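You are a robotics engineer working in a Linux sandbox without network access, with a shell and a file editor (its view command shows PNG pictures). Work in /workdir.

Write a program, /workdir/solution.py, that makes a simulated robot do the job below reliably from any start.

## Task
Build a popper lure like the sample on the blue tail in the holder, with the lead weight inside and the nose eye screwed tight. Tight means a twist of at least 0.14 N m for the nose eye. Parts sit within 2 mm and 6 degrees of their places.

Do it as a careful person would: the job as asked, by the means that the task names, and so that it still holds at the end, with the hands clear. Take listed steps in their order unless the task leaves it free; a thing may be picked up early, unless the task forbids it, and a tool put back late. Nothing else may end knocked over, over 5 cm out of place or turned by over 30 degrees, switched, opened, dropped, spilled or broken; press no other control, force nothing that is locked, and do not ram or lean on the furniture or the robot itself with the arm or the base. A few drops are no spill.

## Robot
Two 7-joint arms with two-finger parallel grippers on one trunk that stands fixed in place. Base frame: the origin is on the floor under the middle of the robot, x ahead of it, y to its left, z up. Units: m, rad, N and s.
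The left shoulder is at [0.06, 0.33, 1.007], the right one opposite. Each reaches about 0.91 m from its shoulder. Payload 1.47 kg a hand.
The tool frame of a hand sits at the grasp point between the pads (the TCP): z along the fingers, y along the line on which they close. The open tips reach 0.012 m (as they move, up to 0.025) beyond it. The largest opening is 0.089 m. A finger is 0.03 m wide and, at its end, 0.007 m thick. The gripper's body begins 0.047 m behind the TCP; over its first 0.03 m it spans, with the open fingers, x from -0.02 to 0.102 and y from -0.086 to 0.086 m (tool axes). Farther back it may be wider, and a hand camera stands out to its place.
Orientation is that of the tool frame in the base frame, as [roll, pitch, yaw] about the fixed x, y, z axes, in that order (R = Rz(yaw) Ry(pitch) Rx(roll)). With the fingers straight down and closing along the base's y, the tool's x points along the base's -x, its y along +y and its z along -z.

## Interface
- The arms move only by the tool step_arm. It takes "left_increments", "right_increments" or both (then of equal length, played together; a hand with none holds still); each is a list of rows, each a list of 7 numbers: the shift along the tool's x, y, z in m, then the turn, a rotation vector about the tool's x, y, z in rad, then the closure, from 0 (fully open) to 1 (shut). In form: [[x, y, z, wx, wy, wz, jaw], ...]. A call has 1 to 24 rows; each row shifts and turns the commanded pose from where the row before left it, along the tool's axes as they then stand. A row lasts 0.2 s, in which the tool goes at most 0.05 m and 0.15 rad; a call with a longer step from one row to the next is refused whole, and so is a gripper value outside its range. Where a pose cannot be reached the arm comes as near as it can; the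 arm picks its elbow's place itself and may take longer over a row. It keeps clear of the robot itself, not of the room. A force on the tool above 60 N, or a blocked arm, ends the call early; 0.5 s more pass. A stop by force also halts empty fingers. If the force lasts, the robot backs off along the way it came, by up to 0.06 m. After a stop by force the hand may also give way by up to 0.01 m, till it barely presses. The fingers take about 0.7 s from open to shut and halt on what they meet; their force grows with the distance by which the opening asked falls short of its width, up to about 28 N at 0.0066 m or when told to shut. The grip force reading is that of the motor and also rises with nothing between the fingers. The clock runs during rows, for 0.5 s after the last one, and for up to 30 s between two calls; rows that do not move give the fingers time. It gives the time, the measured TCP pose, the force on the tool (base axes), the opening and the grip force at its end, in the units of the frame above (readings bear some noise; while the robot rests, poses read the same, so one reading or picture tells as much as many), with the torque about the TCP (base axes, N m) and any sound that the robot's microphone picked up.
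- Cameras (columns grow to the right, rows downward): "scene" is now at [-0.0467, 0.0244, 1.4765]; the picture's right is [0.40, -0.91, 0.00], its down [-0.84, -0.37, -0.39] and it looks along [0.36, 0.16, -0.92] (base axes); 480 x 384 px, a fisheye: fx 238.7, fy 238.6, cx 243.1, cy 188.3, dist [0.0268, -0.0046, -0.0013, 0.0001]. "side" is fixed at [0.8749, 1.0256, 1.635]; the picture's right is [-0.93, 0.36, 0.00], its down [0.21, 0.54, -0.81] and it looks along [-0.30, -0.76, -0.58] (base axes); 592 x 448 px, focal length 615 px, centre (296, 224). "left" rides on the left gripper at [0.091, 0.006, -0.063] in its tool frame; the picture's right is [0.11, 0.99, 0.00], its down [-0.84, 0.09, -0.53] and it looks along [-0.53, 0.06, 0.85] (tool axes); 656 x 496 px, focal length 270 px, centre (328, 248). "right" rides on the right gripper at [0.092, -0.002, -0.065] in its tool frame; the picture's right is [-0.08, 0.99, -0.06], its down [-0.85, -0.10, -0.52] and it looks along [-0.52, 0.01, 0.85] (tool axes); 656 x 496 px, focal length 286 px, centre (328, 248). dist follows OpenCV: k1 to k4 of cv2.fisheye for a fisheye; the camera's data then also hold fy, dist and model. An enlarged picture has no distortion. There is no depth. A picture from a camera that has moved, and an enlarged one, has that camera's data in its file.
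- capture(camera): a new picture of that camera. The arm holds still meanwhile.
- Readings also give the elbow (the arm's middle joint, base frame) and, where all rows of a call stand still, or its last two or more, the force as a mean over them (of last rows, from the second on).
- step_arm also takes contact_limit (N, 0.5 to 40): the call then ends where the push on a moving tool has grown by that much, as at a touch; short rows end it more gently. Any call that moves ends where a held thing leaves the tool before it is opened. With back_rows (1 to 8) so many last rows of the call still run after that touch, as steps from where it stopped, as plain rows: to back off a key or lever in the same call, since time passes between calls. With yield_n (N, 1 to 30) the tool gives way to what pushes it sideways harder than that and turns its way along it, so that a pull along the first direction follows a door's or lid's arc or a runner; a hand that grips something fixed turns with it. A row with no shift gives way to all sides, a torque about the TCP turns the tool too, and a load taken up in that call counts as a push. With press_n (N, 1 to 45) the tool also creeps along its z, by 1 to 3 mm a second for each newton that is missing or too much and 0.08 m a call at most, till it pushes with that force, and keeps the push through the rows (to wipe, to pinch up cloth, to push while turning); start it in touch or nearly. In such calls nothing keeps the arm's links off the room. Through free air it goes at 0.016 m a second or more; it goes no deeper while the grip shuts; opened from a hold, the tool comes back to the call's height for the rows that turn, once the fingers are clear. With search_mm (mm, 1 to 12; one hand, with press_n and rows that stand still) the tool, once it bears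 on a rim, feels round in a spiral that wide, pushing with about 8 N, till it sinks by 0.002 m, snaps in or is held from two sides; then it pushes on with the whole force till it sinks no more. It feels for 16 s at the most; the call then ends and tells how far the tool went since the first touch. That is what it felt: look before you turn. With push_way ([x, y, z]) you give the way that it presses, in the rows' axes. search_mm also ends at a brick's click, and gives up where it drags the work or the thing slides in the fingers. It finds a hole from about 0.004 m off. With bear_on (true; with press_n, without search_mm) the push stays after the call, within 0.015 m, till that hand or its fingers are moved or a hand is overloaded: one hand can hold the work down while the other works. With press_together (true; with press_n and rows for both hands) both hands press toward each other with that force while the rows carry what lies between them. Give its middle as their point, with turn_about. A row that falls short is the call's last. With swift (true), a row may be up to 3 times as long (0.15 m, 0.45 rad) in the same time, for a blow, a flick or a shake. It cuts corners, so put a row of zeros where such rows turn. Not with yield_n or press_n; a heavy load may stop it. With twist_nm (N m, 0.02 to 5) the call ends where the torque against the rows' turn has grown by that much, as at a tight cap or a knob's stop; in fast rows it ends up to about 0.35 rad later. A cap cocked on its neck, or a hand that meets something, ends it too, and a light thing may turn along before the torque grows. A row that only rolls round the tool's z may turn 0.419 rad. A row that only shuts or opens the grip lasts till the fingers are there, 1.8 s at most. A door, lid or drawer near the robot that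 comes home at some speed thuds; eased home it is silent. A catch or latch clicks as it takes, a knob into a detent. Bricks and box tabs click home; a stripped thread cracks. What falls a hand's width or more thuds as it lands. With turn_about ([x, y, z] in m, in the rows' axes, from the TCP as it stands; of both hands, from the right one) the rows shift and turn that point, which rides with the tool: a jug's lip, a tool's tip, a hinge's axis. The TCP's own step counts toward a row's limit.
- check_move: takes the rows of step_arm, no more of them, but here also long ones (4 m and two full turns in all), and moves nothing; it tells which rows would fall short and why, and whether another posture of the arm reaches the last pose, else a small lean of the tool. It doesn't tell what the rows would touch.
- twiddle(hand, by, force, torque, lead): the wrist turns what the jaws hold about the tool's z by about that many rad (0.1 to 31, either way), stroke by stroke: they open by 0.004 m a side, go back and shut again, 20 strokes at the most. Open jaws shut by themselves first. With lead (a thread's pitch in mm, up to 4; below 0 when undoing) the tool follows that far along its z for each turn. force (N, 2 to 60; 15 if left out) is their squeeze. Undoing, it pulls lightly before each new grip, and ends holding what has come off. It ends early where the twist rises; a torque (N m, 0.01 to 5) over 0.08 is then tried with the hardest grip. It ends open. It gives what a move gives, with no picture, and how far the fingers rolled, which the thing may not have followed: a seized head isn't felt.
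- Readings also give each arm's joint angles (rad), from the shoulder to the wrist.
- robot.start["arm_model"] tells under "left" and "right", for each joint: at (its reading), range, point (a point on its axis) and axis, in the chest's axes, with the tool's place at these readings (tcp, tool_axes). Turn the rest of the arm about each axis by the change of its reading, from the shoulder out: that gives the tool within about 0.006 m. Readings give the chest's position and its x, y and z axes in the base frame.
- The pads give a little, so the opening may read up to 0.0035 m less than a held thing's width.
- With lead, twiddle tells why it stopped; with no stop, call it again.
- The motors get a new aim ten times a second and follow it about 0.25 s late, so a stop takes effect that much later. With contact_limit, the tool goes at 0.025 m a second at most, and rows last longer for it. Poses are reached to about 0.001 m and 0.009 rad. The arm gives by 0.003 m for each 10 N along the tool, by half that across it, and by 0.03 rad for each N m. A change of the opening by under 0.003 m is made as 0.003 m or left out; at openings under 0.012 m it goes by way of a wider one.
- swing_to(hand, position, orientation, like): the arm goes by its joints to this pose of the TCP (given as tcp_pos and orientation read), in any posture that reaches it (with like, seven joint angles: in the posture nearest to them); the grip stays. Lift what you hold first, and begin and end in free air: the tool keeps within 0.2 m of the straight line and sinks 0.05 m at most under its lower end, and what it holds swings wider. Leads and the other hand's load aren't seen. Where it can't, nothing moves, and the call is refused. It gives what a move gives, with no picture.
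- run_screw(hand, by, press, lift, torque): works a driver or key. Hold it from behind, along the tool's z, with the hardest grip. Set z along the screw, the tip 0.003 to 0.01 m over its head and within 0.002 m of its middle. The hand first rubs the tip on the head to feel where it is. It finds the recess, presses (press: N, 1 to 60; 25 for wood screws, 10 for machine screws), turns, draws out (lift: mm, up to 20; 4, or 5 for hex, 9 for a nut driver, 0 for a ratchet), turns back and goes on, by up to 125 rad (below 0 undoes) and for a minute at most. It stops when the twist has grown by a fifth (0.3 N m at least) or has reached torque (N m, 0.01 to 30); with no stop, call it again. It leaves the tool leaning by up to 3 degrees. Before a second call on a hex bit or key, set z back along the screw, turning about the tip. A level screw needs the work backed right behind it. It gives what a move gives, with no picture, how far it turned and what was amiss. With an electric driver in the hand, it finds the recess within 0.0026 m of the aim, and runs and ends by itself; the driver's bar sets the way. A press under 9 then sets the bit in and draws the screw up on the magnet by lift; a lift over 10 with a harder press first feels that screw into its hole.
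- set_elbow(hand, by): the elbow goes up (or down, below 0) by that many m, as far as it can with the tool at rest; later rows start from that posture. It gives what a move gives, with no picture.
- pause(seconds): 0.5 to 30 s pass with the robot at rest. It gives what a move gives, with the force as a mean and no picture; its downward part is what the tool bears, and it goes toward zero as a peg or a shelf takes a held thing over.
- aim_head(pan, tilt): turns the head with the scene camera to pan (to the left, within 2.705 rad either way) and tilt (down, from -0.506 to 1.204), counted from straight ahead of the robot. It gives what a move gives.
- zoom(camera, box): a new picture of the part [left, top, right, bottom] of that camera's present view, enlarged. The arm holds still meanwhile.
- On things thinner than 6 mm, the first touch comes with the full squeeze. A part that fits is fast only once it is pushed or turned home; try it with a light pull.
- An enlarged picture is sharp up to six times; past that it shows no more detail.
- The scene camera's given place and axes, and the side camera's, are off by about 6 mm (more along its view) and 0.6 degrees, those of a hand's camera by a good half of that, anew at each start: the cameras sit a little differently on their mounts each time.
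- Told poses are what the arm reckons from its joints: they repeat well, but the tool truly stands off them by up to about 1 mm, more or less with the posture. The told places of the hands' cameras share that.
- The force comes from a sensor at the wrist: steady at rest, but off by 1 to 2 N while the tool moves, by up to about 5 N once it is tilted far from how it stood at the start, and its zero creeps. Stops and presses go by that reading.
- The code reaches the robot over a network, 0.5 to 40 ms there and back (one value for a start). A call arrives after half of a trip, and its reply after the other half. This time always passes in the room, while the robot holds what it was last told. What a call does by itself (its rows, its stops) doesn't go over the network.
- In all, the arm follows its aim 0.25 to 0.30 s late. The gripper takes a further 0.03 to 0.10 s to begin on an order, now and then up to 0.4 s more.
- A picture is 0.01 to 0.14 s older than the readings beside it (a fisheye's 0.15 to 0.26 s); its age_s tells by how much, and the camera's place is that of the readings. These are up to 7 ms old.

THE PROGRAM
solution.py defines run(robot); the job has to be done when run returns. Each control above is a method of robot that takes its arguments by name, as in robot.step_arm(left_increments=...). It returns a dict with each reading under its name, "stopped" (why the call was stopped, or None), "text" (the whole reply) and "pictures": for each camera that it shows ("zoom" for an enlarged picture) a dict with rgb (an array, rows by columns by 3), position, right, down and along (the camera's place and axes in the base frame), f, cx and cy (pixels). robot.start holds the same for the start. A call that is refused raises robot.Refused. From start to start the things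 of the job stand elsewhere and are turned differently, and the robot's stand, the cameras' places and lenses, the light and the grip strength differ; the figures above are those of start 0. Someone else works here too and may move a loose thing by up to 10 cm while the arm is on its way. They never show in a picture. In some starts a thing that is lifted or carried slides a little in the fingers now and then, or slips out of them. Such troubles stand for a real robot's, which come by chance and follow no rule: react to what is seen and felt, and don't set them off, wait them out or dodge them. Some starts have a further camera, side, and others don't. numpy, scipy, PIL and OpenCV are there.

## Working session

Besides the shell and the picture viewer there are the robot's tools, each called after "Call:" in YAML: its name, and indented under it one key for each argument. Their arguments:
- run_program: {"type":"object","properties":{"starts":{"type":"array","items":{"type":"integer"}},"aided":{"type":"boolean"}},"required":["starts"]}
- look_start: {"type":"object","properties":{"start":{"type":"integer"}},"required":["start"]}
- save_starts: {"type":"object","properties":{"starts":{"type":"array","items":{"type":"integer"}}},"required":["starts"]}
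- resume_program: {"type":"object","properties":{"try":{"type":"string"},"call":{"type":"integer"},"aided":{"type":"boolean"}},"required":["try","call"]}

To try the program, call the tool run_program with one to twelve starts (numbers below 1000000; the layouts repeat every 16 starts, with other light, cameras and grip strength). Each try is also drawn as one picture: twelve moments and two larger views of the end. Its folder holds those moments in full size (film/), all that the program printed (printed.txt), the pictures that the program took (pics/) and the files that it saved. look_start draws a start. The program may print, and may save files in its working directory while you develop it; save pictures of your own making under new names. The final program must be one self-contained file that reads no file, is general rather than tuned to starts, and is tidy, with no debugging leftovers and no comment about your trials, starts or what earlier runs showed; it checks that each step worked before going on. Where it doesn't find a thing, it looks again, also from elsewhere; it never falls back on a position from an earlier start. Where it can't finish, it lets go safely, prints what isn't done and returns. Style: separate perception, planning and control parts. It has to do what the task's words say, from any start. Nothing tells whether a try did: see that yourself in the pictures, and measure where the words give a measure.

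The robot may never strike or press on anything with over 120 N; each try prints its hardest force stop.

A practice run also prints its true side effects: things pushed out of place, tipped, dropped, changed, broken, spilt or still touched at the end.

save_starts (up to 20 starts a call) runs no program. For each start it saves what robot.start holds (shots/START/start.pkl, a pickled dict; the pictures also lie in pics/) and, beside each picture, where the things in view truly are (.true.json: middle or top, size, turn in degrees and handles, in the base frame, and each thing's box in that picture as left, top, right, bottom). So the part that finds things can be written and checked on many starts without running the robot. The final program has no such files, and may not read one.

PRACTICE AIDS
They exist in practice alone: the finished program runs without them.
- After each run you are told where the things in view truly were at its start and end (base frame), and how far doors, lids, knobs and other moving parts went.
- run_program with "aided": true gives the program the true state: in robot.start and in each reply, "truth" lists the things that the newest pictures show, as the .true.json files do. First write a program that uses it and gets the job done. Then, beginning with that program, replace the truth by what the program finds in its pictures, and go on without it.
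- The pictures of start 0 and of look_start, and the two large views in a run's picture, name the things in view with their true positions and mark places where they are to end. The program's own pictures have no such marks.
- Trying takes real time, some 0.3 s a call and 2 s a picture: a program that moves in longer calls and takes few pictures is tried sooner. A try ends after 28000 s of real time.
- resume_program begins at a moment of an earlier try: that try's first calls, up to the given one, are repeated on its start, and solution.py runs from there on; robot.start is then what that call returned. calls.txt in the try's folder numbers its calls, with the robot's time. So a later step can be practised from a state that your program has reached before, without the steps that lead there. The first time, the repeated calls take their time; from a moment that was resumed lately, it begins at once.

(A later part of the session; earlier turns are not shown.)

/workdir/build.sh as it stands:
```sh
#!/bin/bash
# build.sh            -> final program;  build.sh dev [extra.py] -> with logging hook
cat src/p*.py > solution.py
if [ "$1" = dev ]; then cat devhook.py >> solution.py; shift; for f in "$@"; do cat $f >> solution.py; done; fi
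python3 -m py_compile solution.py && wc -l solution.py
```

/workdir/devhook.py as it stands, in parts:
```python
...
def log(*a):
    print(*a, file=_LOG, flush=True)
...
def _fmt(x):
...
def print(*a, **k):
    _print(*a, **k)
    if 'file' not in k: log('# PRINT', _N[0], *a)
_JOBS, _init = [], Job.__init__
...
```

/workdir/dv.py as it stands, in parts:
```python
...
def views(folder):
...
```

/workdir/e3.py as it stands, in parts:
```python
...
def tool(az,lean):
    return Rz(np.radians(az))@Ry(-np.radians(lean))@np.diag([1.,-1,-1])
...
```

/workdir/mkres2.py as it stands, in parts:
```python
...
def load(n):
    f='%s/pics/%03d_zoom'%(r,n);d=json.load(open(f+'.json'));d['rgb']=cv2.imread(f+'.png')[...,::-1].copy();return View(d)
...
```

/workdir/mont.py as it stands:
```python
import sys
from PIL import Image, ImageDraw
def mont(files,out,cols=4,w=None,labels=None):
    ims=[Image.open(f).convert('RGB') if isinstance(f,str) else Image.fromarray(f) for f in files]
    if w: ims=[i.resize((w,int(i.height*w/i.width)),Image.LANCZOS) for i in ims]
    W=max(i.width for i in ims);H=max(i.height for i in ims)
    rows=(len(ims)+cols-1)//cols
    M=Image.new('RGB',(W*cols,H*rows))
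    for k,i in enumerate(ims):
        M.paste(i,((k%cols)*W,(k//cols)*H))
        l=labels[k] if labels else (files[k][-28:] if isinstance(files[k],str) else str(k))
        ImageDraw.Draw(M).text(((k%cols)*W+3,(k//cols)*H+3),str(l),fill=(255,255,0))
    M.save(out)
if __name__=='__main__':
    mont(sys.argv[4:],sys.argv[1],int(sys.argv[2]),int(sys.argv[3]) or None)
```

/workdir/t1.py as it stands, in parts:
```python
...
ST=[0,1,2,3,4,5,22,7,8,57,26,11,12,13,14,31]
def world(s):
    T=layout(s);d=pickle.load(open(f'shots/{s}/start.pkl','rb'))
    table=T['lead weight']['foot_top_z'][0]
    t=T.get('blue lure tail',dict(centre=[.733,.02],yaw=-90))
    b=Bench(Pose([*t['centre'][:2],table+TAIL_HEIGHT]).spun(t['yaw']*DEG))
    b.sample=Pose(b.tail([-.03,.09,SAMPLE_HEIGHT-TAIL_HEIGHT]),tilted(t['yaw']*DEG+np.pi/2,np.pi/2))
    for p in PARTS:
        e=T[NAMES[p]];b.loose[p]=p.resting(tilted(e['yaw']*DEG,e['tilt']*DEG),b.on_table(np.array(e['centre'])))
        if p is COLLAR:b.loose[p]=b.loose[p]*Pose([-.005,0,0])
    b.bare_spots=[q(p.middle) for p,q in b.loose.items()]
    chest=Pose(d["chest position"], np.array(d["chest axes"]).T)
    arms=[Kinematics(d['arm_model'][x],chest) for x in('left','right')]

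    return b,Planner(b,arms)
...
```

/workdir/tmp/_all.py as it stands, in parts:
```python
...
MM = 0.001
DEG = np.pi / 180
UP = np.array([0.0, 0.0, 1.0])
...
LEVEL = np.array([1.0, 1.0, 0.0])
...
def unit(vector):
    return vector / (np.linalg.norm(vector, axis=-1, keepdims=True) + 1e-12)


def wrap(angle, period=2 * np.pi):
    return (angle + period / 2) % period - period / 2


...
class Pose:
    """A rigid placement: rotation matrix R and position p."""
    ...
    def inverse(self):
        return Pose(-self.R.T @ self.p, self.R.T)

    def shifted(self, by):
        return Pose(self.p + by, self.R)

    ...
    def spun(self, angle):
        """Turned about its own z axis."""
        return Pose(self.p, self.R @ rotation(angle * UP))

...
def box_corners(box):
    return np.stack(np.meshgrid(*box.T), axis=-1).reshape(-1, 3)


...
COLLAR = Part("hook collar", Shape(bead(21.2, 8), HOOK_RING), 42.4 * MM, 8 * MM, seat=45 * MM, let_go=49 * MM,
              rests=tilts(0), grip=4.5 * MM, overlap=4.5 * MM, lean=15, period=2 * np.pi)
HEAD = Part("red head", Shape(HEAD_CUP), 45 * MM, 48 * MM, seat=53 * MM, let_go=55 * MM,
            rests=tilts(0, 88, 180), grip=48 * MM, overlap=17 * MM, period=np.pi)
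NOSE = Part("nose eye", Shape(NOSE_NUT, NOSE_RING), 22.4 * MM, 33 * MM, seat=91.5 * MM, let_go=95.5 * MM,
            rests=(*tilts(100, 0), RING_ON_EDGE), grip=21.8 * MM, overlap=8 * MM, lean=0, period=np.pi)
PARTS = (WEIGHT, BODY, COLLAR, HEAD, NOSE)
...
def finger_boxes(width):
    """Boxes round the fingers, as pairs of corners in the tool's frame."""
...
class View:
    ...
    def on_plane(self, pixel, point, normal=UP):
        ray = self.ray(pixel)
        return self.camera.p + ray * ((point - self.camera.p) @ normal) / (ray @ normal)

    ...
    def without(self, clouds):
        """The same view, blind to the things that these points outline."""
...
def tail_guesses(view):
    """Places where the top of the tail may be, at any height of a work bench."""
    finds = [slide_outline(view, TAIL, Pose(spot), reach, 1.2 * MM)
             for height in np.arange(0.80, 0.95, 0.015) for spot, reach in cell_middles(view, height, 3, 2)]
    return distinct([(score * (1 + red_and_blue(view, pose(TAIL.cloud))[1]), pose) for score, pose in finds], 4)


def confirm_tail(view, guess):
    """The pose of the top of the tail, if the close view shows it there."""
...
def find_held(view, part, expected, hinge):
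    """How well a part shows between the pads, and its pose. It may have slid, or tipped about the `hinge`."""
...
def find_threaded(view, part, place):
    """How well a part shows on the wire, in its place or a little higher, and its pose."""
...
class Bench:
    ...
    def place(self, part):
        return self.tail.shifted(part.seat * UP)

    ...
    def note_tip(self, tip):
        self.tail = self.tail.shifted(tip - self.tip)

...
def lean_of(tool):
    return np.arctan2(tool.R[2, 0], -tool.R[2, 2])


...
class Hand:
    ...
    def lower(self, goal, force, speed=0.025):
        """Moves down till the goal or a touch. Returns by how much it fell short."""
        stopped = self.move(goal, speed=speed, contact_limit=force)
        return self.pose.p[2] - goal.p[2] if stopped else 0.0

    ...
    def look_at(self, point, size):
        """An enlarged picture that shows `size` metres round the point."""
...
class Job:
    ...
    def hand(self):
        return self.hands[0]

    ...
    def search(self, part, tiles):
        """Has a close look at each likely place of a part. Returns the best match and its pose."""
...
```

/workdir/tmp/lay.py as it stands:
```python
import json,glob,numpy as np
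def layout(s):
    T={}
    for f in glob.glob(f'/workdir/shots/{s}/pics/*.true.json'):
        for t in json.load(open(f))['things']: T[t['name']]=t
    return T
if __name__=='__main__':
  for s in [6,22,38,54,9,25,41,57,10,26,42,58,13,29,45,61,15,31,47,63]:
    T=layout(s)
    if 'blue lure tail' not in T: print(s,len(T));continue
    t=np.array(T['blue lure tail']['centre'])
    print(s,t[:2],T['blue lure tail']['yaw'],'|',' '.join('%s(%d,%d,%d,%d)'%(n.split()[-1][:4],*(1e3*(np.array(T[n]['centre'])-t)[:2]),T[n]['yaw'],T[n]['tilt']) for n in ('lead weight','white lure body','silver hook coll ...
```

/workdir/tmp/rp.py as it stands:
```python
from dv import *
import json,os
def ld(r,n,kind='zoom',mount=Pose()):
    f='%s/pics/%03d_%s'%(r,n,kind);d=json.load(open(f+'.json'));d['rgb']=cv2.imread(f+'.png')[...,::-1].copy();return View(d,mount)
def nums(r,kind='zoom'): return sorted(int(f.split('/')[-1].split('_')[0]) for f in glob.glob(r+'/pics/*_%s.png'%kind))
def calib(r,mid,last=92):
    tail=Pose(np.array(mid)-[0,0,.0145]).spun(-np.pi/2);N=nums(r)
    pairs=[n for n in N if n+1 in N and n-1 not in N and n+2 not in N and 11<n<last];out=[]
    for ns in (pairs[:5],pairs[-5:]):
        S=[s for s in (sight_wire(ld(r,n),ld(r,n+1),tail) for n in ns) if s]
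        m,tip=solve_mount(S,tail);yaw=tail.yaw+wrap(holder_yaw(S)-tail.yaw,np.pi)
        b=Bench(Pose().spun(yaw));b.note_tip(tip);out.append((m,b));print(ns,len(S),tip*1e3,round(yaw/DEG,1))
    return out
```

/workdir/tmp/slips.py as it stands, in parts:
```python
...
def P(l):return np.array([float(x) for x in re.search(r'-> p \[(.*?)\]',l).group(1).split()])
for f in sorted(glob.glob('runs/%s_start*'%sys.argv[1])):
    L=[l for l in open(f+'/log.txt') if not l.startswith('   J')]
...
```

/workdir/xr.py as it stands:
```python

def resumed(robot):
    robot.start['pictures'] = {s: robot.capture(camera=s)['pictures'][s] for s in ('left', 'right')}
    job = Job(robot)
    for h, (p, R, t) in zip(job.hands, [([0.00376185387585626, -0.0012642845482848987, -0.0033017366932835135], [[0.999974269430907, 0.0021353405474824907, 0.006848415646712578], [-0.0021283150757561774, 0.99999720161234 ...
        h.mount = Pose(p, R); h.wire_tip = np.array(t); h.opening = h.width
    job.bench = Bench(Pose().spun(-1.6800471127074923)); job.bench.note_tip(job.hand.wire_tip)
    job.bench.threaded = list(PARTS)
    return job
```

View /workdir/tmp/o.png

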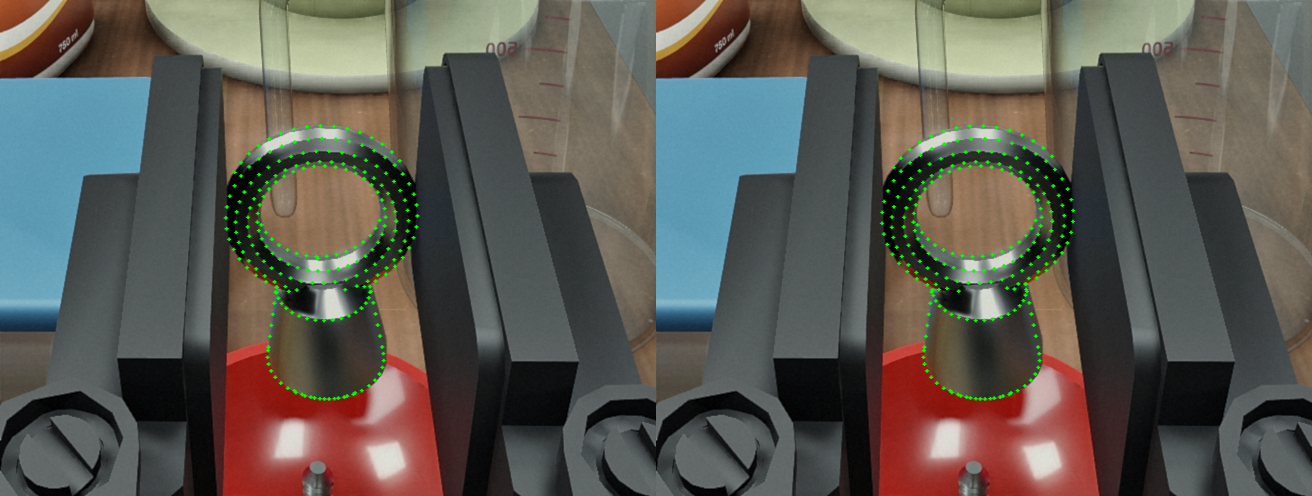

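```bash
cd /workdir && export PYTHONPATH=$PYTHONPATH:.:tmp OMP_NUM_THREADS=1 && sed -i 's/int(f.split(.\/.)\[-1\]\[:3\])/int(f.split("\/")[-1].split("_")[0])/' mkres2.py && python3 mkres2.py runs/046_start250 .707 -.106 .888 92 && cat > x14.py <<'E'
def _run(robot):
    job = resumed(robot)
    job.hands.sort(key=lambda h: -lean_of(h.pose)); job.bench.note_tip(job.hand.wire_tip)
    h = job.hand; h.opening = 0
    log('# pose', h.side, _fmt(h.pose), lean_of(h.pose) / DEG, h.width, 'tip', job.bench.tip * 1e3)
    start = h.aim
    for d in (0, 9, 12, 14, 16.5):
        if d: h.lower(start.shifted(-d * MM * UP), force=3, speed=0.012)
        h.look_at(job.bench.tip + 14 * MM * UP, 0.06)
    _JOBS[-1].bench = None
E
./build.sh dev xr.py x14.py; grep -h 'find_held.*nose' runs/02[3568]*/log.txt | sed 's/.*nose eye//' | cut -c1-170 | head -70
```

```text
[14, 21, 28, 36, 43] 5 [1.83 0.88 0.62] [ 707.02 -105.91  970.43] -93.23292991923384
[54, 63, 70, 78, 85] 5 [-5.81  1.32 -5.8 ] [ 707.5  -105.45  972.92] -93.67216438860677
1801 solution.py
 P([673.8 144.3 993. ] yaw30.6 tilt0.2) [-861.6 -507.5   -1.2] => [0.610, P([673.9 144.3 992.6] yaw28.5 tilt1.8)] 0.5s
 P([675.8  47.5 985.1] yaw76.1 tilt0.2) [-241.9 -970.3   -2.8] => [0.703, P([676.4  47.4 985.4] yaw76.1 tilt1.2)] 0.5s
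 P([663.5 -21.7 992.8] yaw91.7 tilt0.1) [  31.6 -999.5    0. ] => [0.683, P([664.4 -21.2 992.9] yaw91.5 tilt1.1)] 0.5s
 P([618.8  70.8 992.2] yaw93.3 tilt0.1) [  53.9 -998.5   -4. ] => [0.581, P([619.3  70.8 992.5] yaw92.7 tilt1.9)] 0.5s
 P([598.5 -63.4 986.9] yaw86.0 tilt0.1) [ -69.5 -997.6   -0.9] => [0.604, P([598.9 -63.2 987.3] yaw83.3 tilt1.9)] 0.6s
 P([600.7  80.3 981.3] yaw96.7 tilt0.1) [ 113.3 -993.6    0.9] => [0.627, P([602.9  80.4 981.5] yaw94.8 tilt1.5)] 0.5s
 P([607.7  58.6 990.4] yaw94.1 tilt0.2) [  72.1 -997.4    5. ] => [0.711, P([607.5  57.9 990.3] yaw91.9 tilt0.6)] 0.6s
 P([632.   65.8 983. ] yaw106.5 tilt0.3) [ 286.9 -957.9    6.5] => [0.644, P([633.2  66.9 983.6] yaw106.9 tilt0.5)] 0.6s
 P([642.2 110.9 996.8] yaw32.1 tilt0.1) [-847.3 -531.1    2.8] => [0.671, P([642.6 111.4 997.3] yaw29.7 tilt0.6)] 0.6s
 P([719.1  36.6 995.5] yaw38.3 tilt0.3) [-785.2 -619.3    4.4] => [0.651, P([719.3  36.6 994.8] yaw39.9 tilt0.2)] 0.5s
 P([700.1 119.5 981.4] yaw139.7 tilt0.1) [ 763.8 -645.4    4. ] => [0.623, P([700.3 120.8 981.9] yaw140.0 tilt1.3)] 0.5s
 P([ 686.2 -103.9  992.8] yaw86.1 tilt0.1) [ -65.1 -997.9    6.9] => [0.521, P([ 686.2 -104.   992.8] yaw88.5 tilt0.8)] 0.5s
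 P([689.7  46.1 982.7] yaw86.0 tilt0.1) [ -71.9 -997.4    4. ] => [0.718, P([689.6  46.3 982.9] yaw88.3 tilt0.5)] 0.5s
 P([655.   50.  996.4] yaw31.3 tilt0.1) [-855.1 -518.5    1.6] => [0.667, P([655.4  49.4 996.7] yaw29.0 tilt0.6)] 0.5s
 P([625.8  77.2 990.1] yaw12.1 tilt0.1) [-977.3 -211.8   -2.9] => [0.667, P([625.9  76.7 990.1] yaw12.2 tilt0.5)] 0.5s
 P([667.2  90.3 991.9] yaw95.3 tilt0.2) [  90.7 -995.9   -2.4] => [0.628, P([669.8  90.  992.3] yaw92.8 tilt0.4)] 0.5s
 P([672.9 142.5 993.6] yaw30.7 tilt0.1) [-859.1 -511.8   -0.9] => [0.683, P([672.8 142.7 993.7] yaw32.8 tilt0.9)] 0.5s
 P([676.1  46.7 983.9] yaw75.8 tilt0.1) [-245.4 -969.4    3.6] => [0.692, P([676.9  46.2 983.5] yaw76.2 tilt1.0)] 0.5s
 P([663.5 -20.8 991.4] yaw92.1 tilt0.4) [  38.3 -999.3    3.2] => [0.663, P([663.7 -20.3 991.7] yaw93.7 tilt0.8)] 0.4s
 P([663.5 -21.5 992.2] yaw91.4 tilt0.3) [  -4.7 -999.9   -9.1] => [0.695, P([663.6 -21.5 991.8] yaw92.3 tilt0.5)] 0.4s
 P([663.6 -19.8 992.8] yaw91.7 tilt0.2) [ -16.4 -999.8  -12. ] => [0.685, P([663.8 -20.1 992.6] yaw91.6 tilt0.2)] 0.5s
 P([617.3  71.5 992.1] yaw92.6 tilt0.2) [  44.5 -999.     0.5] => [0.631, P([617.3  72.2 992.5] yaw92.4 tilt0.9)] 0.5s
 P([598.5 -64.2 987.5] yaw86.7 tilt0.3) [ -59.8 -998.2    2.4] => [0.631, P([598.7 -64.3 987. ] yaw84.6 tilt2.0)] 0.5s
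 P([608.1  58.3 990.7] yaw94.4 tilt0.2) [  78.  -996.9    6.2] => [0.676, P([608.1  58.5 990.3] yaw94.4 tilt0.6)] 0.5s
 P([619.3  80.5 983.9] yaw96.3 tilt0.2) [ 108.3 -994.1    0.8] => [0.682, P([619.4  80.8 983.7] yaw94.2 tilt0.5)] 0.5s
 P([652.7  71.7 983.3] yaw105.6 tilt0.1) [ 273.  -962.     0.4] => [0.690, P([653.2  71.5 982.8] yaw105.8 tilt0.7)] 0.5s
 P([653.8  92.4 996. ] yaw31.4 tilt0.1) [-853.6 -520.9    3.7] => [0.659, P([654.5  91.8 996.2] yaw29.5 tilt0.5)] 0.5s
 P([713.7 135.1 981.3] yaw154.2 tilt0.1) [ 900.7 -434.5    2.6] => [0.697, P([713.2 134.9 981.7] yaw154.2 tilt0.6)] 0.4s
 P([710.3  45.5 984.2] yaw71.2 tilt0.1) [-321.8 -946.8    0.7] => [0.659, P([710.8  44.9 984.3] yaw68.9 tilt0.6)] 0.5s
 P([666.4  33.5 996. ] yaw31.6 tilt0.2) [-852.8 -522.3   -3.5] => [0.527, P([668.5  31.8 994.5] yaw33.7 tilt2.5)] 0.5s
 P([731.8  20.8 995.6] yaw39.2 tilt0.2) [-774.5 -632.5    4.3] => [0.592, P([731.6  21.7 995.1] yaw36.4 tilt0.5)] 0.5s
 P([688.5  91.8 990.5] yaw95.7 tilt0.3) [ 101.6 -994.8   -2.5] => [0.636, P([687.9  92.2 990.2] yaw93.2 tilt1.2)] 0.5s
 P([684.  124.8 992.7] yaw30.8 tilt0.3) [-857.1 -515.2   -0.3] => [0.665, P([684.3 125.2 993. ] yaw32.9 tilt0.4)] 0.4s
 P([696.6  43.1 985.8] yaw75.8 tilt0.2) [-248.8 -968.6   -1.6] => [0.609, P([696.8  42.3 985.1] yaw75.7 tilt0.7)] 0.6s
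 P([686.4 -22.3 991.9] yaw33.1 tilt0.1) [-838.5 -544.8    0. ] => [0.584, P([687.4 -23.  991.9] yaw32.9 tilt0.1)] 0.5s
 P([639.1  72.9 992.1] yaw91.7 tilt0.0) [  27.9 -999.6   -3.1] => [0.676, P([640.1  72.9 991.9] yaw91.7 tilt0.6)] 0.6s
 P([619.9 -64.5 987.3] yaw86.3 tilt0.2) [ -65.3 -997.9   -3.3] => [0.690, P([620.5 -64.5 987.3] yaw84.1 tilt0.5)] 0.6s
 P([619.3  80.8 981.2] yaw36.2 tilt0.3) [-807.5 -589.8    4.4] => [0.679, P([619.2  81.2 981.6] yaw38.2 tilt0.6)] 0.5s
 P([629.4  60.1 991.3] yaw94.9 tilt0.2) [  85.  -996.4    5.4] => [0.702, P([629.8  60.4 991.1] yaw97.3 tilt0.9)] 0.6s
 P([651.5  70.9 983. ] yaw106.0 tilt0.3) [ 275.1 -961.4   -1.5] => [0.469, P([655.1  71.3 978.3] yaw105.7 tilt4.8)] 0.5s
 P([651.4  72.3 982.2] yaw91.2 tilt0.2) [  22.8 -999.7   -2.5] => [0.672, P([651.4  72.3 982.8] yaw89.1 tilt0.5)] 0.6s
 P([652.8  93.2 997.7] yaw31.3 tilt0.2) [-854.5 -519.4   -0. ] => [0.649, P([652.8  93.2 997.9] yaw33.6 tilt0.9)] 0.5s
 P([713.4 135.2 980.5] yaw153.9 tilt0.2) [ 897.3 -441.4   -0.5] => [0.711, P([713.  135.1 980.8] yaw153.7 tilt0.2)] 0.6s
 P([ 707.6 -106.2  993.8] yaw86.1 tilt0.2) [ -67.  -997.7    5.3] => [0.613, P([ 708.  -105.7  993.5] yaw83.7 tilt0.7)] 0.6s
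 P([710.9  44.9 984.5] yaw86.7 tilt0.3) [ -60.2 -998.2   -3.7] => [0.702, P([711.5  45.1 984.9] yaw88.9 tilt0.7)] 0.5s
 P([666.3  33.3 996.6] yaw31.7 tilt0.3) [-850.4 -526.1    1.9] => [0.596, P([667.7  32.1 995.9] yaw29.2 tilt1.7)] 0.5s
```

Call:
resume_program:
  try: "046_start250"
  call: 280

```text
start 250: the program ran to its end; ended at 422 s after 16 calls; force stops 0; side effects: popper eye is still touched; picture: runs/047_start250/film.png
truly, at the start (base frame, m): lead weight middle [0.68, -0.24, 0.81], turned -138.0 degrees; white lure body middle [0.617, 0.159, 0.823], turned 127.0 degrees; silver hook collar middle [0.603, -0.037, 0.804], turned -75.0 degrees; red lure head middle [0.712, 0.066, 0.824], turned 10.0 degrees; nose eye middle [0.642, -0.131, 0.805], turned 153.0 degrees
truly, at the end (base frame, m): lead weight middle [0.707, -0.106, 0.872], turned -123.0 degrees; white lure body middle [0.707, -0.106, 0.896], turned 122.0 degrees; silver hook collar middle [0.707, -0.11, 0.922], turned -93.0 degrees; red lure head middle [0.708, -0.106, 0.95], turned 88.0 degrees; nose eye middle [0.705, -0.108, 0.99], turned 86.0 degrees; blue lure tail middle [0.707, -0.106, 0.888], turned -93.0 degrees; lure sample middle [0.798, -0.075, 0.825], turned -82.0 degrees; measuring jug middle [0.954, -0.199, 0.873], turned 87.0 degrees; blue tub lid middle [0.945, 0.015, 0.857], turned -93.0 degrees; white rinse tub middle [0.945, 0.015, 0.83], turned -93.0 degrees; tackle drawer middle [0.756, 0.013, 0.681], slid to 0.0 (shut 0.0, open 0.32); nail brush middle [0.938, 0.16, 0.817], turned 9.0 degrees; degreaser bottle trigger middle [1.101, 0.018, 1.025], turned to -0.0 degrees (shut 0.0, open 20.0)
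truly, parts that move: tackle drawer slides from 0 (shut) to 320 (open) mm: 0 at the start, 0 to 0 on the way, 0 at the end; tool drawer slides from 0 (shut) to 320 (open) mm: 0 at the start, 0 to 0 on the way, 0 at the end; drive head switch turns from 0 (shut) to 48 (open) degrees: -0 at the start, -0 to -0 on the way, -0 at the end; degreaser bottle trigger turns from 0 (shut) to 20 (open) degrees: -0 at the start, -0 to -0 on the way, -0 at the end
```

```bash
cd /workdir && cp tmp/final_v6.py solution.py && export PYTHONPATH=$PYTHONPATH:.:tmp OMP_NUM_THREADS=1 && grep -v '   J' runs/047_start250/log.txt | cut -c1-220 && cat > tmp/d250b.py <<'E'
from dv import *
V=[v for v in views('runs/047_start250').values()]
ims=[v.rgb for v in V][:5]
ims=[cv2.resize(i,None,fx=.66,fy=.66) for i in ims]+[cv2.resize(ims[0]*0,None,fx=.66,fy=.66)]
cv2.imwrite('tmp/o.png',np.vstack([np.hstack(ims[:3]),np.hstack(ims[3:])])[...,::-1])
E
python3 tmp/d250b.py
```

```text
# pose left P([ 681.8 -104.7 1011.5] yaw-172.7 tilt80.7) 99.27855317939932 0.0225 tip [ 707.5  -105.45  972.92]
1 zoom {'camera': 'left', 'box': [274, 285, 440, 410]}
2 t414.1 step_ l 4 rows [-8.9  0.3 -1.5  0.   0.   0. ] {'contact_limit': 3} -> p [ 681.7 -105.3 1002.2] F [-1.3, 1.7, 0.0] T [0.08, 0.05, -0.21] w22.5 g 27.9  
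# 2 lower => 0.000 0.0s
3 pause F [-1.3, 1.7, -0.1] [0.3, -0.5, 0.2]
4 zoom {'camera': 'left', 'box': [270, 268, 440, 397]}
5 t416.1 step_ l 2 rows [-2.9  0.1 -0.4  0.   0.   0. ] {'contact_limit': 3} -> p [ 681.8 -105.1 1000.1] F [-1.3, 1.7, 0.2] T [0.08, 0.07, -0.2] w22.5 g 27.7  
# 5 lower => 0.000 0.0s
6 pause F [-1.5, 1.6, 0.1] [0.3, -0.6, 0.0]
7 zoom {'camera': 'left', 'box': [270, 264, 441, 393]}
8 t418.0 step_ l 1 rows [-2.   0.1 -0.4  0.   0.   0. ] {'contact_limit': 3} -> p [ 681.9 -105.4  998. ] F [-1.5, 1.5, 0.2] T [0.07, 0.08, -0.17] w22.5 g 28.0  
# 8 lower => 0.000 0.0s
9 pause F [-1.4, 1.6, 0.0] [0.4, -0.4, 0.0]
10 zoom {'camera': 'left', 'box': [269, 260, 441, 390]}
11 t420.0 step_ l 2 rows [-2.5  0.1 -0.4  0.   0.   0. ] {'contact_limit': 3} -> p [ 682.2 -105.2  997.3] F [-1.4, 1.8, 2.8] T [0.08, -0.01, -0.21] w22.5 g 27.8  
# 11 lower => 0.000 0.0s
12 pause F [-1.5, 1.9, 2.8] [0.1, -0.6, 0.1]
13 zoom {'camera': 'left', 'box': [268, 259, 441, 390]}
# real time 14 s
```

View /workdir/tmp/o.png

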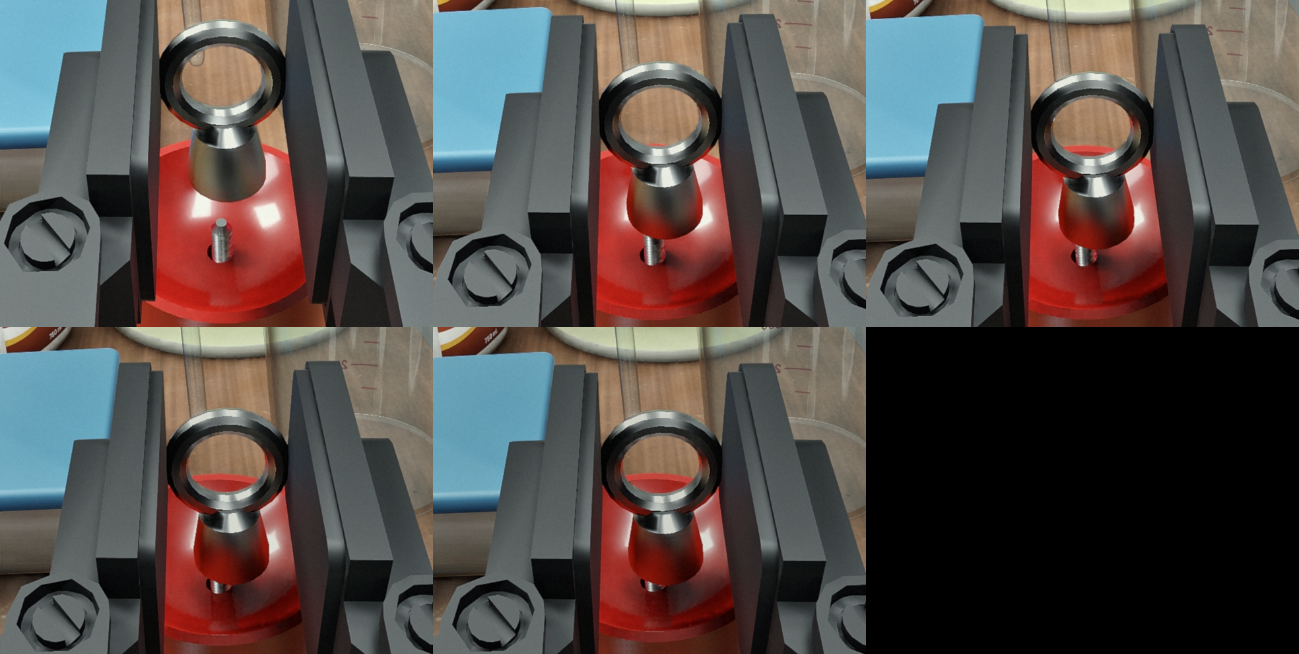

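```bash
cd /workdir && export PYTHONPATH=$PYTHONPATH:.:tmp OMP_NUM_THREADS=1 && cat > tmp/d250c.py <<'E'
from rp import *
r='runs/046_start250'
V=list(views('runs/047_start250').values())
tip=np.array([707.55,-105.8,972.92])*MM
R=Pose().spun(86.3*DEG).R
v0=V[0];mount=v0.told.inverse()*v0.camera
bel=Pose(tip+12*MM*UP,R);grip=bel.inverse()*v0.tool
for v in V[:5]:
    e=v.tool*grip.inverse();m,p=find_held(v,NOSE,e,v.tool.R[:,1]);print(v.n,round(m,2),'believed',(e.p-tip)*1e3,'fit',(p.p-tip)*1e3,p.axis)
    if v is v0: true=p.inverse()*v.tool
c2t=v0.told.inverse()*v0.tool
w=ld(r,320,mount=mount);tool=w.told*c2t;w=w.without([tool(box_corners(b)) for b in finger_boxes(.0225)])
print('320 true',((tool*true.inverse()).p-tip)*1e3,'believed',((tool*grip.inverse()).p-tip)*1e3,(tool*grip.inverse()).axis,(tool*grip.inverse()).yaw/DEG)
rng=np.random.default_rng(0)
for k in range(14):
    e=Pose(np.array([707.5,-105.45,990.92])*MM+rng.normal(0,.6,3)*MM,R)
    m,p=find_held(w,NOSE,e,tool.R[:,1]);print(round(m,2),(e.p-tip)*1e3,(p.p-tip)*1e3,p.axis)
E
python3 tmp/d250c.py
```

```text
1 0.71 believed [ 0.  0. 12.] fit [-2.15 -0.92 13.34] [0.01 0.01 1.  ]
4 0.71 believed [-0.1  -0.49  3.1 ] fit [-2.33 -1.7   4.74] [0.01 0.01 1.  ]
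7 0.73 believed [ 0.1  -0.39  0.6 ] fit [-2.3  -1.56  2.33] [0.01 0.01 1.  ]
10 0.73 believed [ 0.1  -0.59 -1.4 ] fit [-2.46 -1.75 -0.02] [0.01 0.01 1.  ]
13 0.71 believed [ 0.54 -0.52 -2.06] fit [-2.01 -1.98 -0.45] [0.   0.02 1.  ]
320 true [-2.37 -0.92 19.91] believed [-0.23  0.   18.56] [-0.01  0.03  1.  ] 87.56401067490484
0.69 [ 0.03  0.27 18.38] [-2.22 -0.64 19.8 ] [-0.    0.03  1.  ]
0.69 [ 0.01  0.03 18.22] [-2.22 -0.64 19.8 ] [-0.    0.03  1.  ]
0.65 [ 0.73  0.92 17.58] [-1.92 -0.39 19.49] [0.   0.02 1.  ]
0.69 [-0.81 -0.02 18.02] [-2.18 -0.62 19.74] [0.   0.03 1.  ]
0.69 [-1.45  0.22 17.25] [-2.25 -0.64 19.84] [-0.    0.03  1.  ]
0.69 [-0.49  0.02 17.81] [-2.23 -0.65 19.81] [-0.    0.03  1.  ]
0.69 [ 0.2   0.98 17.92] [-2.2  -0.63 19.77] [-0.    0.03  1.  ]
0.67 [ 0.77 -0.05 18.21] [-2.07 -0.49 19.64] [0.   0.02 1.  ]
0.68 [ 0.49  0.41 17.55] [-2.06 -0.53 19.62] [0.   0.03 1.  ]
0.69 [-0.6   0.08 18.13] [-2.24 -0.64 19.83] [-0.    0.03  1.  ]
0.69 [-0.66  0.22 17.9 ] [-2.23 -0.62 19.81] [-0.    0.03  1.  ]
0.69 [ 0.27  0.48 18.21] [-2.2  -0.64 19.78] [-0.    0.03  1.  ]
0.69 [-0.44  0.27 18.47] [-2.25 -0.65 19.84] [-0.    0.03  1.  ]
0.69 [ 0.85 -0.41 18.91] [-2.21 -0.66 19.78] [-0.    0.03  1.  ]
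```

```bash
cd /workdir && cat > tmp/miss.py <<'E'
import re,glob,numpy as np
np.set_printoptions(precision=1,suppress=True,linewidth=200)
out=[]
for f in sorted(glob.glob('runs/02[3568]*/log.txt')):
    L=open(f).read().split('\n');e=None
    for i,l in enumerate(L):
        if 'find_held' in l and 'nose' in l:
            e=[np.array(x.split(),float) for x in re.findall(r'P\(\[([^\]]*)\]',l)]
            p0=[np.array(re.search(r'-> p \[([^\]]*)\]',k).group(1).split(),float) for k in L[:i] if '-> p' in k][-1]
        elif 'find_tip' in l and e is not None:
            t=[np.array(x.split(),float) for x in re.findall(r'\[([-\d. ]*)\]',l)]
            nx=[k for k in L[i:] if '-> p' in k][:2]
            p1,p2=[np.array(re.search(r'-> p \[([^\]]*)\]',k).group(1).split(),float) for k in nx]
            F=[np.array(eval(re.search(r'F (\[[^\]]*\])',k).group(1))) for k in nx]
            print(f[5:17],'standoff',e[0]-t[0]-[0,0,18],'entry',e[1]+p1-p0-t[1]-[0,0,12],'end',e[1]+p2-p0-t[1],'dF',F[1]-F[0],nx[1].split(' g ')[1][5:30]);e=None
E
python3 tmp/miss.py
```

```text
023_start144 standoff [-10.4  17.9   0.3] entry [-3.4  2.  -0.4] end [-3.6  1.9 -4.9] dF [ 0.3 -0.1 -1. ]  
023_start145 standoff [-20.8   5.7   0.1] entry [-1.7  1.7  0.2] end [-1.3  1.6 -4.4] dF [ 0.2  0.  -0.1]  
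023_start146 standoff [-21.8  -0.6   0. ] entry [-0.4 -1.1  0.2] end [-0.5 -1.2 -4.6] dF [ 0.3 -0.1 -1.2]  
023_start147 standoff [-20.8  -1.1  -0.2] entry [-1.6 -1.   1.5] end [-1.8 -1.1 -2.8] dF [ 0.3 -0.4  1.7]  
023_start148 standoff [-21.3   1.5   0.1] entry [-1.3 -0.6 -0.6] end [-1.3 -0.2 -4.5] dF [ 0.2 -0.1  0.1]  
023_start149 standoff [-20.6  -1.8  -0.1] entry [ 0.3  0.1 -0.1] end [ 0.6  0.  -4.5] dF [ 0.3 -0.2 -0.5]  
023_start150 standoff [-21.5  -2.1   0.1] entry [-4.6 -0.5  0.1] end [-4.7  0.  -4.5] dF [ 0.4  0.3 -1.1]  
023_start151 standoff [-20.5  -6.5  -0.6] entry [-2.  -0.9  0.2] end [-2.5 -1.2 -4.6] dF [ 0.2 -0.1  0.2]  
023_start152 standoff [-11.3  17.1  -0.2] entry [-1.1  2.5  0.6] end [-1.4  3.  -4.4] dF [ 0.1 -0.1 -0.3]  
023_start157 standoff [-13.3  16.7   0.4] entry [-1.2  2.4 -0.6] end [-1.7  2.  -5.4] dF [-0.1 -0.1  0.1]  
025_start153 standoff [-13.4 -16.1  -0.3] entry [-2.7 -1.7  0. ] end [-2.9 -1.6 -4.5] dF [0.2 0.2 0.4]  
025_start154 standoff [-21.2   1.1   0.9] entry [0.9 1.6 1.4] end [ 1.2  1.9 -3.6] dF [0.3 0.  0. ]  
025_start155 standoff [-20.6   1.3  -0.3] entry [-2.1  0.2  0.6] end [-2.   0.1 -4.3] dF [-0.1 -0.3 -0.7]  
025_start156 standoff [-10.9  18.4   0.3] entry [-0.5  2.7  0.5] end [-1.   2.4 -4.1] dF [0.2 0.  0.8]  
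025_start158 standoff [-4.9 20.7 -0.2] entry [-1.7  3.2  0.1] end [-1.6  3.2 -4.7] dF [-0.1 -0.3  0.1]  
025_start159 standoff [-21.6  -1.6  -0.4] entry [-2.8 -0.9  0.5] end [-2.8 -0.9 -3.8] dF [-0.3 -0.1 -0.3]  
025_start160 standoff [-10.9  17.7   0.2] entry [ 1.6  4.3 -0.3] end [ 1.3  4.3 -4.3] dF [ 0.2 -0.1  1.1]  
025_start161 standoff [-20.2   5.7  -0.1] entry [-2.3  1.2 -1.2] end [-2.   0.9 -4.9] dF [-0.1  0.3  1. ]  
025_start162 standoff [-22.3  -0.3  -0.5] entry [-4.3  2.2  0.6] end [-4.3  2.2 -0.8] dF [0.1 0.  0.7] stopped in row 7 (right h
025_start162 standoff [-22.3  -1.    0.3] entry [-4.5  2.7 -0.8] end [-3.2  2.9 -2.3] dF [0.1 0.  0.2] stopped in row 7 (right h
025_start162 standoff [-22.2   0.7   0.9] entry [-0.6  1.9  0.3] end [-0.8  1.6 -4. ] dF [0. 0. 0.]  
025_start163 standoff [-21.5  -1.4   0.1] entry [-1.9 -2.1  1.1] end [-1.8 -1.4 -4. ] dF [0.3 0.4 0.3]  
025_start164 standoff [-20.8   0.9   0.3] entry [ 3.  -0.7  0.8] end [ 2.5 -0.4 -4.1] dF [ 0.2  0.  -0.1]  
025_start166 standoff [-21.1  -1.8   0.4] entry [-0.  -0.9  0.3] end [-0.2 -0.6 -4.5] dF [-0.1 -0.4 -1.1]  
026_start165 standoff [ 0.  -0.1  0.3] entry [ 0.2 -0.5  0.4] end [-0.1 -0.6 -5. ] dF [ 0.3 -0.4 -0.5]  
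026_start167 standoff [ 0.3 -0.2  0.5] entry [ 0.4 -0.1 -0.1] end [ 0.7  0.4 -5.1] dF [ 0.6  0.3 -0.9]  
026_start168 standoff [-0.1 -0.3 -0.5] entry [-0.3 -0.1  0.3] end [-1.  -0.7 -4.1] dF [-0.2  0.1 -0.4]  
026_start169 standoff [ 0.3  0.4 -0.5] entry [ 0.8 -0.1  1. ] end [ 0.1 -0.6 -4.5] dF [-0.1 -0.3 -0.7]  
026_start171 standoff [-0.3  0.6  0.1] entry [-0.3 -1.2  0. ] end [-0.2 -1.1 -4.4] dF [ 0.2  0.  -0.2]  
026_start172 standoff [-0.1 -0.1  0.2] entry [ 0.9  1.3 -0.4] end [ 0.8  1.2 -5. ] dF [0.3 0.  0. ]  
026_start173 standoff [ 0.4 -0.1 -0.1] entry [-1.1 -0.7  0.6] end [-1.1 -0.8 -4.5] dF [-0.3 -0.4  0.7]  
026_start175 standoff [ 0.2 -0.3 -0.1] entry [ 0.1 -0.6  0.3] end [ 0.  -0.8 -4.2] dF [0.2 0.1 0.3]  
026_start176 standoff [-0.1  0.1 -0.2] entry [1.  0.1 0.4] end [ 0.8  0.3 -4.2] dF [-0.5 -0.6 -0.1]  
028_start177 standoff [0.7 0.8 0.7] entry [1.1 0.6 0.9] end [ 1.1  0.3 -3.4] dF [-0.3 -0.1  0. ]  
028_start178 standoff [ 0.  -0.4 -0.7] entry [ 0.2  0.1 -0.2] end [ 0.4  0.2 -5. ] dF [-0.1  0.  -0.3]  
028_start179 standoff [-0.4  0.6 -0.1] entry [ 0.4  0.3 -0.1] end [ 0.3  0.3 -4.4] dF [-0.2  0.4  0. ]  
028_start180 standoff [ 0.   0.2 -0.5] entry [-0.  -0.8 -0.2] end [ 0.1 -0.9 -4.4] dF [ 0.   0.3 -0.2]  
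028_start181 standoff [ 0.2 -0.3 -0.2] entry [0.5 0.8 0. ] end [ 0.8  0.6 -4.2] dF [-0.3  0.  -0.1]  
028_start182 standoff [-0.2 -0.2  0.2] entry [0.1 0.3 0.4] end [ 0.  -0.3 -4.6] dF [-0.3  0.4 -0.3]  
028_start183 standoff [-0.6 -1.3  0.1] entry [-2.8 -2.5 -1.9] end [-2.8 -2.4 -6.7] dF [0.1 0.  0.3]  
028_start183 standoff [-0.3 -0.3 -0.5] entry [ 0.5 -0.9  0.7] end [ 0.4 -0.6 -3.9] dF [ 0.2  0.2 -0.5]  
028_start184 standoff [-0.7  0.   0.1] entry [ 1.4  0.6 -0.3] end [ 0.9  0.4 -4.6] dF [-0.1  0.   0.3]  
028_start185 standoff [ 0.   0.5 -0.3] entry [ 0.6 -0.1 -0.2] end [ 0.4 -0.3 -4.5] dF [-0.3 -0.1  1.1]  
028_start186 standoff [ 0.2 -0.8  2. ] entry [ 0.2 -1.4  2.2] end [-0.1 -1.2 -2.8] dF [-0.2 -0.1 -0.3]  
028_start187 standoff [0.  0.2 0. ] entry [0.5 0.9 0.1] end [ 0.1  1.3 -4.6] dF [ 0.  -0.1 -0.3]  
028_start188 standoff [0.  0.  0.5] entry [-0.4 -1.7  0.4] end [-0.6 -1.9 -4.1] dF [-0.2  0.1 -0.1]  
```

```bash
cd /workdir && export PYTHONPATH=$PYTHONPATH:.:tmp OMP_NUM_THREADS=1 && nproc && cat > tmp/yaws.py <<'E'
from rp import *
import io,contextlib
from lay import layout
from t1 import ST
def do(r):
    s=int(r.split('start')[1]);N=nums(r)
    v=ld(r,7,'right') if os.path.exists(r+'/pics/007_right.png') else ld(r,nums(r,'right')[1],'right')
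    t=None
    for k,g in enumerate(tail_guesses(v)):
        t=confirm_tail(ld(r,N[k]),g)
        if t: break
    first=[n for n in nums(r,'left') if n>0][0]
    with contextlib.redirect_stdout(io.StringIO()): C=calib(r,t.p+[0,0,.0145],first)
    yaw=C[1][1].tail.yaw;row='%s %.1f:'%(r[5:],yaw/DEG)
    for n in N:
        if n<first: continue
        d=json.load(open('%s/pics/%03d_zoom.json'%(r,n)));o=np.array(d['position'])-C[0][1].tip
        if abs(np.hypot(*o[:2])-.145)>.012 or abs(o[2]-.07)>.012 or n+1 in N or n-1 in N: continue
        v=ld(r,n);z=(v.on_plane(v.size/2,C[0][1].tip,unit(o*LEVEL))-C[0][1].tail.p)[2]
        part=min(PARTS,key=lambda p:abs(p.seat+p.height/2+.005-z))
        if part is NOSE: row+=' n';continue
        if part not in (COLLAR,HEAD): continue
        res=[]
        for m,b in C:
            v=ld(r,n,mount=m);ma,p=find_threaded(v,part,b.place(part));res.append((np.linalg.norm(p.p-b.place(part).p),v,b,p))
        _,v,b,p=min(res,key=itemgetter(0))
        if part is COLLAR: row+=' c%.1f'%(wrap(p.yaw-yaw)/DEG)
        else:
            ma,c=find_threaded(v,COLLAR,b.place(COLLAR))
            row+=' h%.1f(%.1f %.2f)'%(wrap(p.yaw-yaw,np.pi)/DEG,wrap(c.yaw-yaw)/DEG,ma)
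    return row
def safe(r):
    try: return do(r)
    except Exception as e: return r+' '+repr(e)
from multiprocessing import Pool
for row in Pool(os.cpu_count()).imap(safe,sorted(glob.glob('runs/%s_start*'%sys.argv[1]))): print(row,flush=True)
E
timeout 560 python3 tmp/yaws.py '04[36]'
```

```text
1
043_start236 -88.5: c-119.8 c-30.4 c0.7 h-33.1(4.5 0.39) h1.6(4.8 0.36) n n n n h-3.0(0.6 0.43)
043_start237 -96.3: c75.2 c1.1 h60.1(1.9 0.50) h7.3(1.5 0.54) h0.3(1.7 0.53)
043_start238 -93.3: c-94.0 c-0.2 h-17.9(0.2 0.48) h1.3(0.5 0.45) n n n n h-1.5(-0.7 0.47)
043_start239 -84.7: c-165.0 c-74.9 c0.6 h21.1(4.6 0.43) h1.6(4.1 0.45) n n n n h-2.7(-3.8 0.45)
043_start240 -88.7: c-104.9 c-14.5 c1.3 h10.6(1.8 0.54) h0.4(1.0 0.49) n n n h-2.2(1.5 0.48)
043_start241 -89.1: c-0.3 h-14.4(0.2 0.47) h0.6(0.3 0.51) n n n n h-2.3(-2.7 0.47)
043_start242 -88.5: c-76.1 c1.7 h65.5(4.1 0.46) h3.4(2.1 0.52) h0.5(2.1 0.52) n n n n h-2.5(-0.6 0.53)
043_start243 -88.3: c-109.7 c-14.8 c-1.7 c1.0 h58.8(1.2 0.48) h3.3(2.7 0.48) h1.2(1.2 0.50) n n n n n h-5.8(-1.7 0.52) n n h-0.7(3.3 0.52) h3.3(3.3 0.54) n n n h-1.6(-1.6 0.56)
043_start244 -93.7: c89.5 c0.0 h-81.3(0.4 0.43) h-1.1(55.7 0.32) h1.1(55.0 0.29) h1.7(5.0 0.25) h-0.2(4.1 0.23) n h-1.5(59.8 0.32)
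043_start245 -83.4: c-165.5 c-65.8 c-0.4 h21.3(-0.1 0.48) h-0.2(1.8 0.46) n n n h-2.4(-3.6 0.48)
043_start246 -85.9: c95.3 c4.3 c0.0 h46.7(1.2 0.47) h2.5(0.5 0.48) n n n h-0.1(1.0 0.43)
043_start247 -89.2: c-75.0 c0.8 h-46.1(1.2 0.49) h0.7(0.9 0.53) n n n n n h-1.7(-0.0 0.49)
046_start248 -86.7: c-109.6 c-19.7 c3.6 c0.7 h87.3(1.1 0.50) h10.6(1.1 0.51) h0.6(1.3 0.52) n n n n h-1.3(0.8 0.50)
046_start249 -85.7: c-149.8 c-59.8 c1.6 h-26.5(2.0 0.56) h0.7(2.1 0.55) n n n h-1.0(1.1 0.48)
046_start250 -93.7: c-14.3 c0.7 h-85.3(0.9 0.50) h6.4(0.7 0.54) h1.6(0.6 0.54) n n n n n n n n n n n n n n n n n n n n n n n n n n n n n n n
046_start251 -93.7: c-104.8 c-14.5 c0.8 h58.8(1.4 0.51) h2.5(1.2 0.52) n n n h-13.5(1.6 0.48) n n h-9.5(5.9 0.46) h3.5(5.9 0.49) n n n h0.5(2.1 0.48)
046_start252 -88.3: c-134.7 c-44.3 c5.3 c-1.8 h-32.5(-0.7 0.43) h0.3(-1.3 0.48) n n n h-2.8(-4.4 0.47)
046_start253 -95.5: c105.2 c15.6 c1.0 h77.3(1.6 0.50) h2.7(1.5 0.47) n n n h6.4(7.3 0.46) n n h10.7(12.6 0.45) h-1.4(4.0 0.38) n n n h-1.6(4.5 0.40)
046_start254 -93.3: c-90.4 c-0.2 h-17.8(0.3 0.55) h1.1(0.3 0.56) n n n n n h-1.9(-2.6 0.54)
046_start255 -84.6: c-164.8 c-70.0 c0.9 h20.1(5.1 0.43) h2.6(0.7 0.43) n n n n h1.6(2.6 0.48) n n h6.5(6.9 0.45) h-0.6(-0.1 0.45) n n n h-1.3(2.2 0.48)
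046_start256 -89.1: c-104.8 c-14.4 c1.0 h10.0(1.4 0.45) h0.2(0.8 0.46) n n n n n h-0.9(1.1 0.48)
046_start257 -88.8: c-0.3 h-14.5(0.3 0.50) h0.5(0.1 0.54) n n n h-1.8(1.1 0.50)
046_start258 -87.6: c-85.9 c-0.5 h65.3(-0.2 0.50) h2.4(-0.2 0.50) h0.5(-0.1 0.51) n n n h-1.5(-6.0 0.46)
046_start259 -87.8: c-90.1 c0.1 h59.6(0.4 0.53) h2.2(0.5 0.55) n n n n h-0.2(-4.2 0.43)
```

```bash
cd /workdir && cat x8.py; cat tmp/tm.py; tail -3 runs/046_start253/calls.txt; grep -n zoom runs/046_start253/calls.txt | tail -12 | tr '\n' ';'; cat runs/046_start253/printed.txt
```

```text
def _run(robot):
    robot.start['pictures'] = {s: robot.capture(camera=s)['pictures'][s] for s in ('left', 'right')}
    job = Job(robot)
    job.bench = Bench(Pose(np.array(TAILMID) + [0, 0, -0.0145]).spun(-np.pi / 2))
    job.bench.threaded = list(PARTS)
TAILMID=[.62,-.065,.884]
697 1106.5 s step_arm
698 1109.2 s step_arm
699 1110.3 s swing_to
424:424 603.4 s zoom;562:562 913.6 s zoom;586:586 947.7 s zoom;591:591 954.0 s zoom;596:596 960.1 s zoom;611:611 985.5 s zoom;626:626 1010.1 s zoom;644:644 1033.9 s zoom;649:649 1039.9 s zoom;668:668 1067.7 s zoom;690:690 1097.1 s zoom;695:695 1103.5 s zoom;Setback with the nose eye: it slipped out of the fingers.
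Setback with the nose eye: no grip on it leads to the wire.
Setback with the nose eye: no grip on it leads to the wire.
Setback with the nose eye: no grip on it leads to the wire.
Setback with the nose eye: no grip on it leads to the wire.
Setback with the nose eye: no grip on it leads to the wire.
Setback with the nose eye: no grip on it leads to the wire.
Setback with the nose eye: no grip on it leads to the wire.
Setback with the nose eye: no grip on it leads to the wire.
Setback with the nose eye: it slipped out of the fingers.
Screwing has turned the head: loosening the nose eye to set it again.
The lure is built and its nose eye is tight.
```

```bash
cd /workdir && echo "TAILMID=[.733,.02,.888]" > tmp/tm.py && ./build.sh dev tmp/tm.py x8.py
```

```text
1788 solution.py
```

Call:
resume_program:
  try: "046_start253"
  call: 591

```text
start 253: the program ran to its end; ended at 962 s after 9 calls; force stops 0; side effects: none; picture: runs/048_start253/film.png
truly, at the start (base frame, m): lead weight middle [0.687, -0.042, 0.814], turned -144.0 degrees; white lure body middle [0.626, -0.002, 0.827], turned 104.0 degrees; silver hook collar middle [0.717, 0.19, 0.808], turned -22.0 degrees; red lure head middle [0.649, 0.121, 0.828], turned -30.0 degrees; nose eye middle [0.689, -0.116, 0.809], turned -3.0 degrees
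truly, at the end (base frame, m): lead weight middle [0.733, 0.02, 0.876], turned -166.0 degrees; white lure body middle [0.733, 0.02, 0.9], turned 106.0 degrees; silver hook collar middle [0.732, 0.016, 0.926], turned -89.0 degrees; red lure head middle [0.732, 0.02, 0.954], turned -90.0 degrees; nose eye middle [0.733, 0.02, 0.985], turned -120.0 degrees; blue lure tail middle [0.733, 0.02, 0.892], turned -99.0 degrees; lure sample middle [0.821, 0.01, 0.829], turned -86.0 degrees; tackle drawer middle [0.757, 0.139, 0.685], slid to 0.0307 (shut 0.0, open 0.32); blue tub lid middle [0.964, 0.13, 0.861], turned -83.0 degrees; white rinse tub middle [0.964, 0.13, 0.834], turned -83.0 degrees; measuring jug middle [0.998, -0.04, 0.877], turned 153.0 degrees
truly, parts that move: tackle drawer slides from 0 (shut) to 320 (open) mm: 30.7 at the start, 30.7 to 30.7 on the way, 30.7 at the end
```

Call:
resume_program:
  try: "046_start253"
  call: 695

```text
start 253: the program ran to its end; ended at 1111 s after 9 calls; force stops 0; side effects: none; picture: runs/049_start253/film.png
truly, at the start (base frame, m): lead weight middle [0.687, -0.042, 0.814], turned -144.0 degrees; white lure body middle [0.626, -0.002, 0.827], turned 104.0 degrees; silver hook collar middle [0.717, 0.19, 0.808], turned -22.0 degrees; red lure head middle [0.649, 0.121, 0.828], turned -30.0 degrees; nose eye middle [0.689, -0.116, 0.809], turned -3.0 degrees
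truly, at the end (base frame, m): white lure body middle [0.733, 0.02, 0.9], turned 105.0 degrees; silver hook collar middle [0.732, 0.015, 0.926], turned -90.0 degrees; red lure head middle [0.732, 0.02, 0.954], turned -97.0 degrees; nose eye middle [0.733, 0.02, 0.985], turned -115.0 degrees; blue lure tail middle [0.733, 0.02, 0.892], turned -99.0 degrees; lure sample middle [0.821, 0.01, 0.829], turned -86.0 degrees; tackle drawer middle [0.757, 0.139, 0.685], slid to 0.0307 (shut 0.0, open 0.32); blue tub lid middle [0.964, 0.13, 0.861], turned -83.0 degrees; white rinse tub middle [0.964, 0.13, 0.834], turned -83.0 degrees; measuring jug middle [0.998, -0.04, 0.877], turned 153.0 degrees
truly, parts that move: tackle drawer slides from 0 (shut) to 320 (open) mm: 30.7 at the start, 30.7 to 30.7 on the way, 30.7 at the end
```

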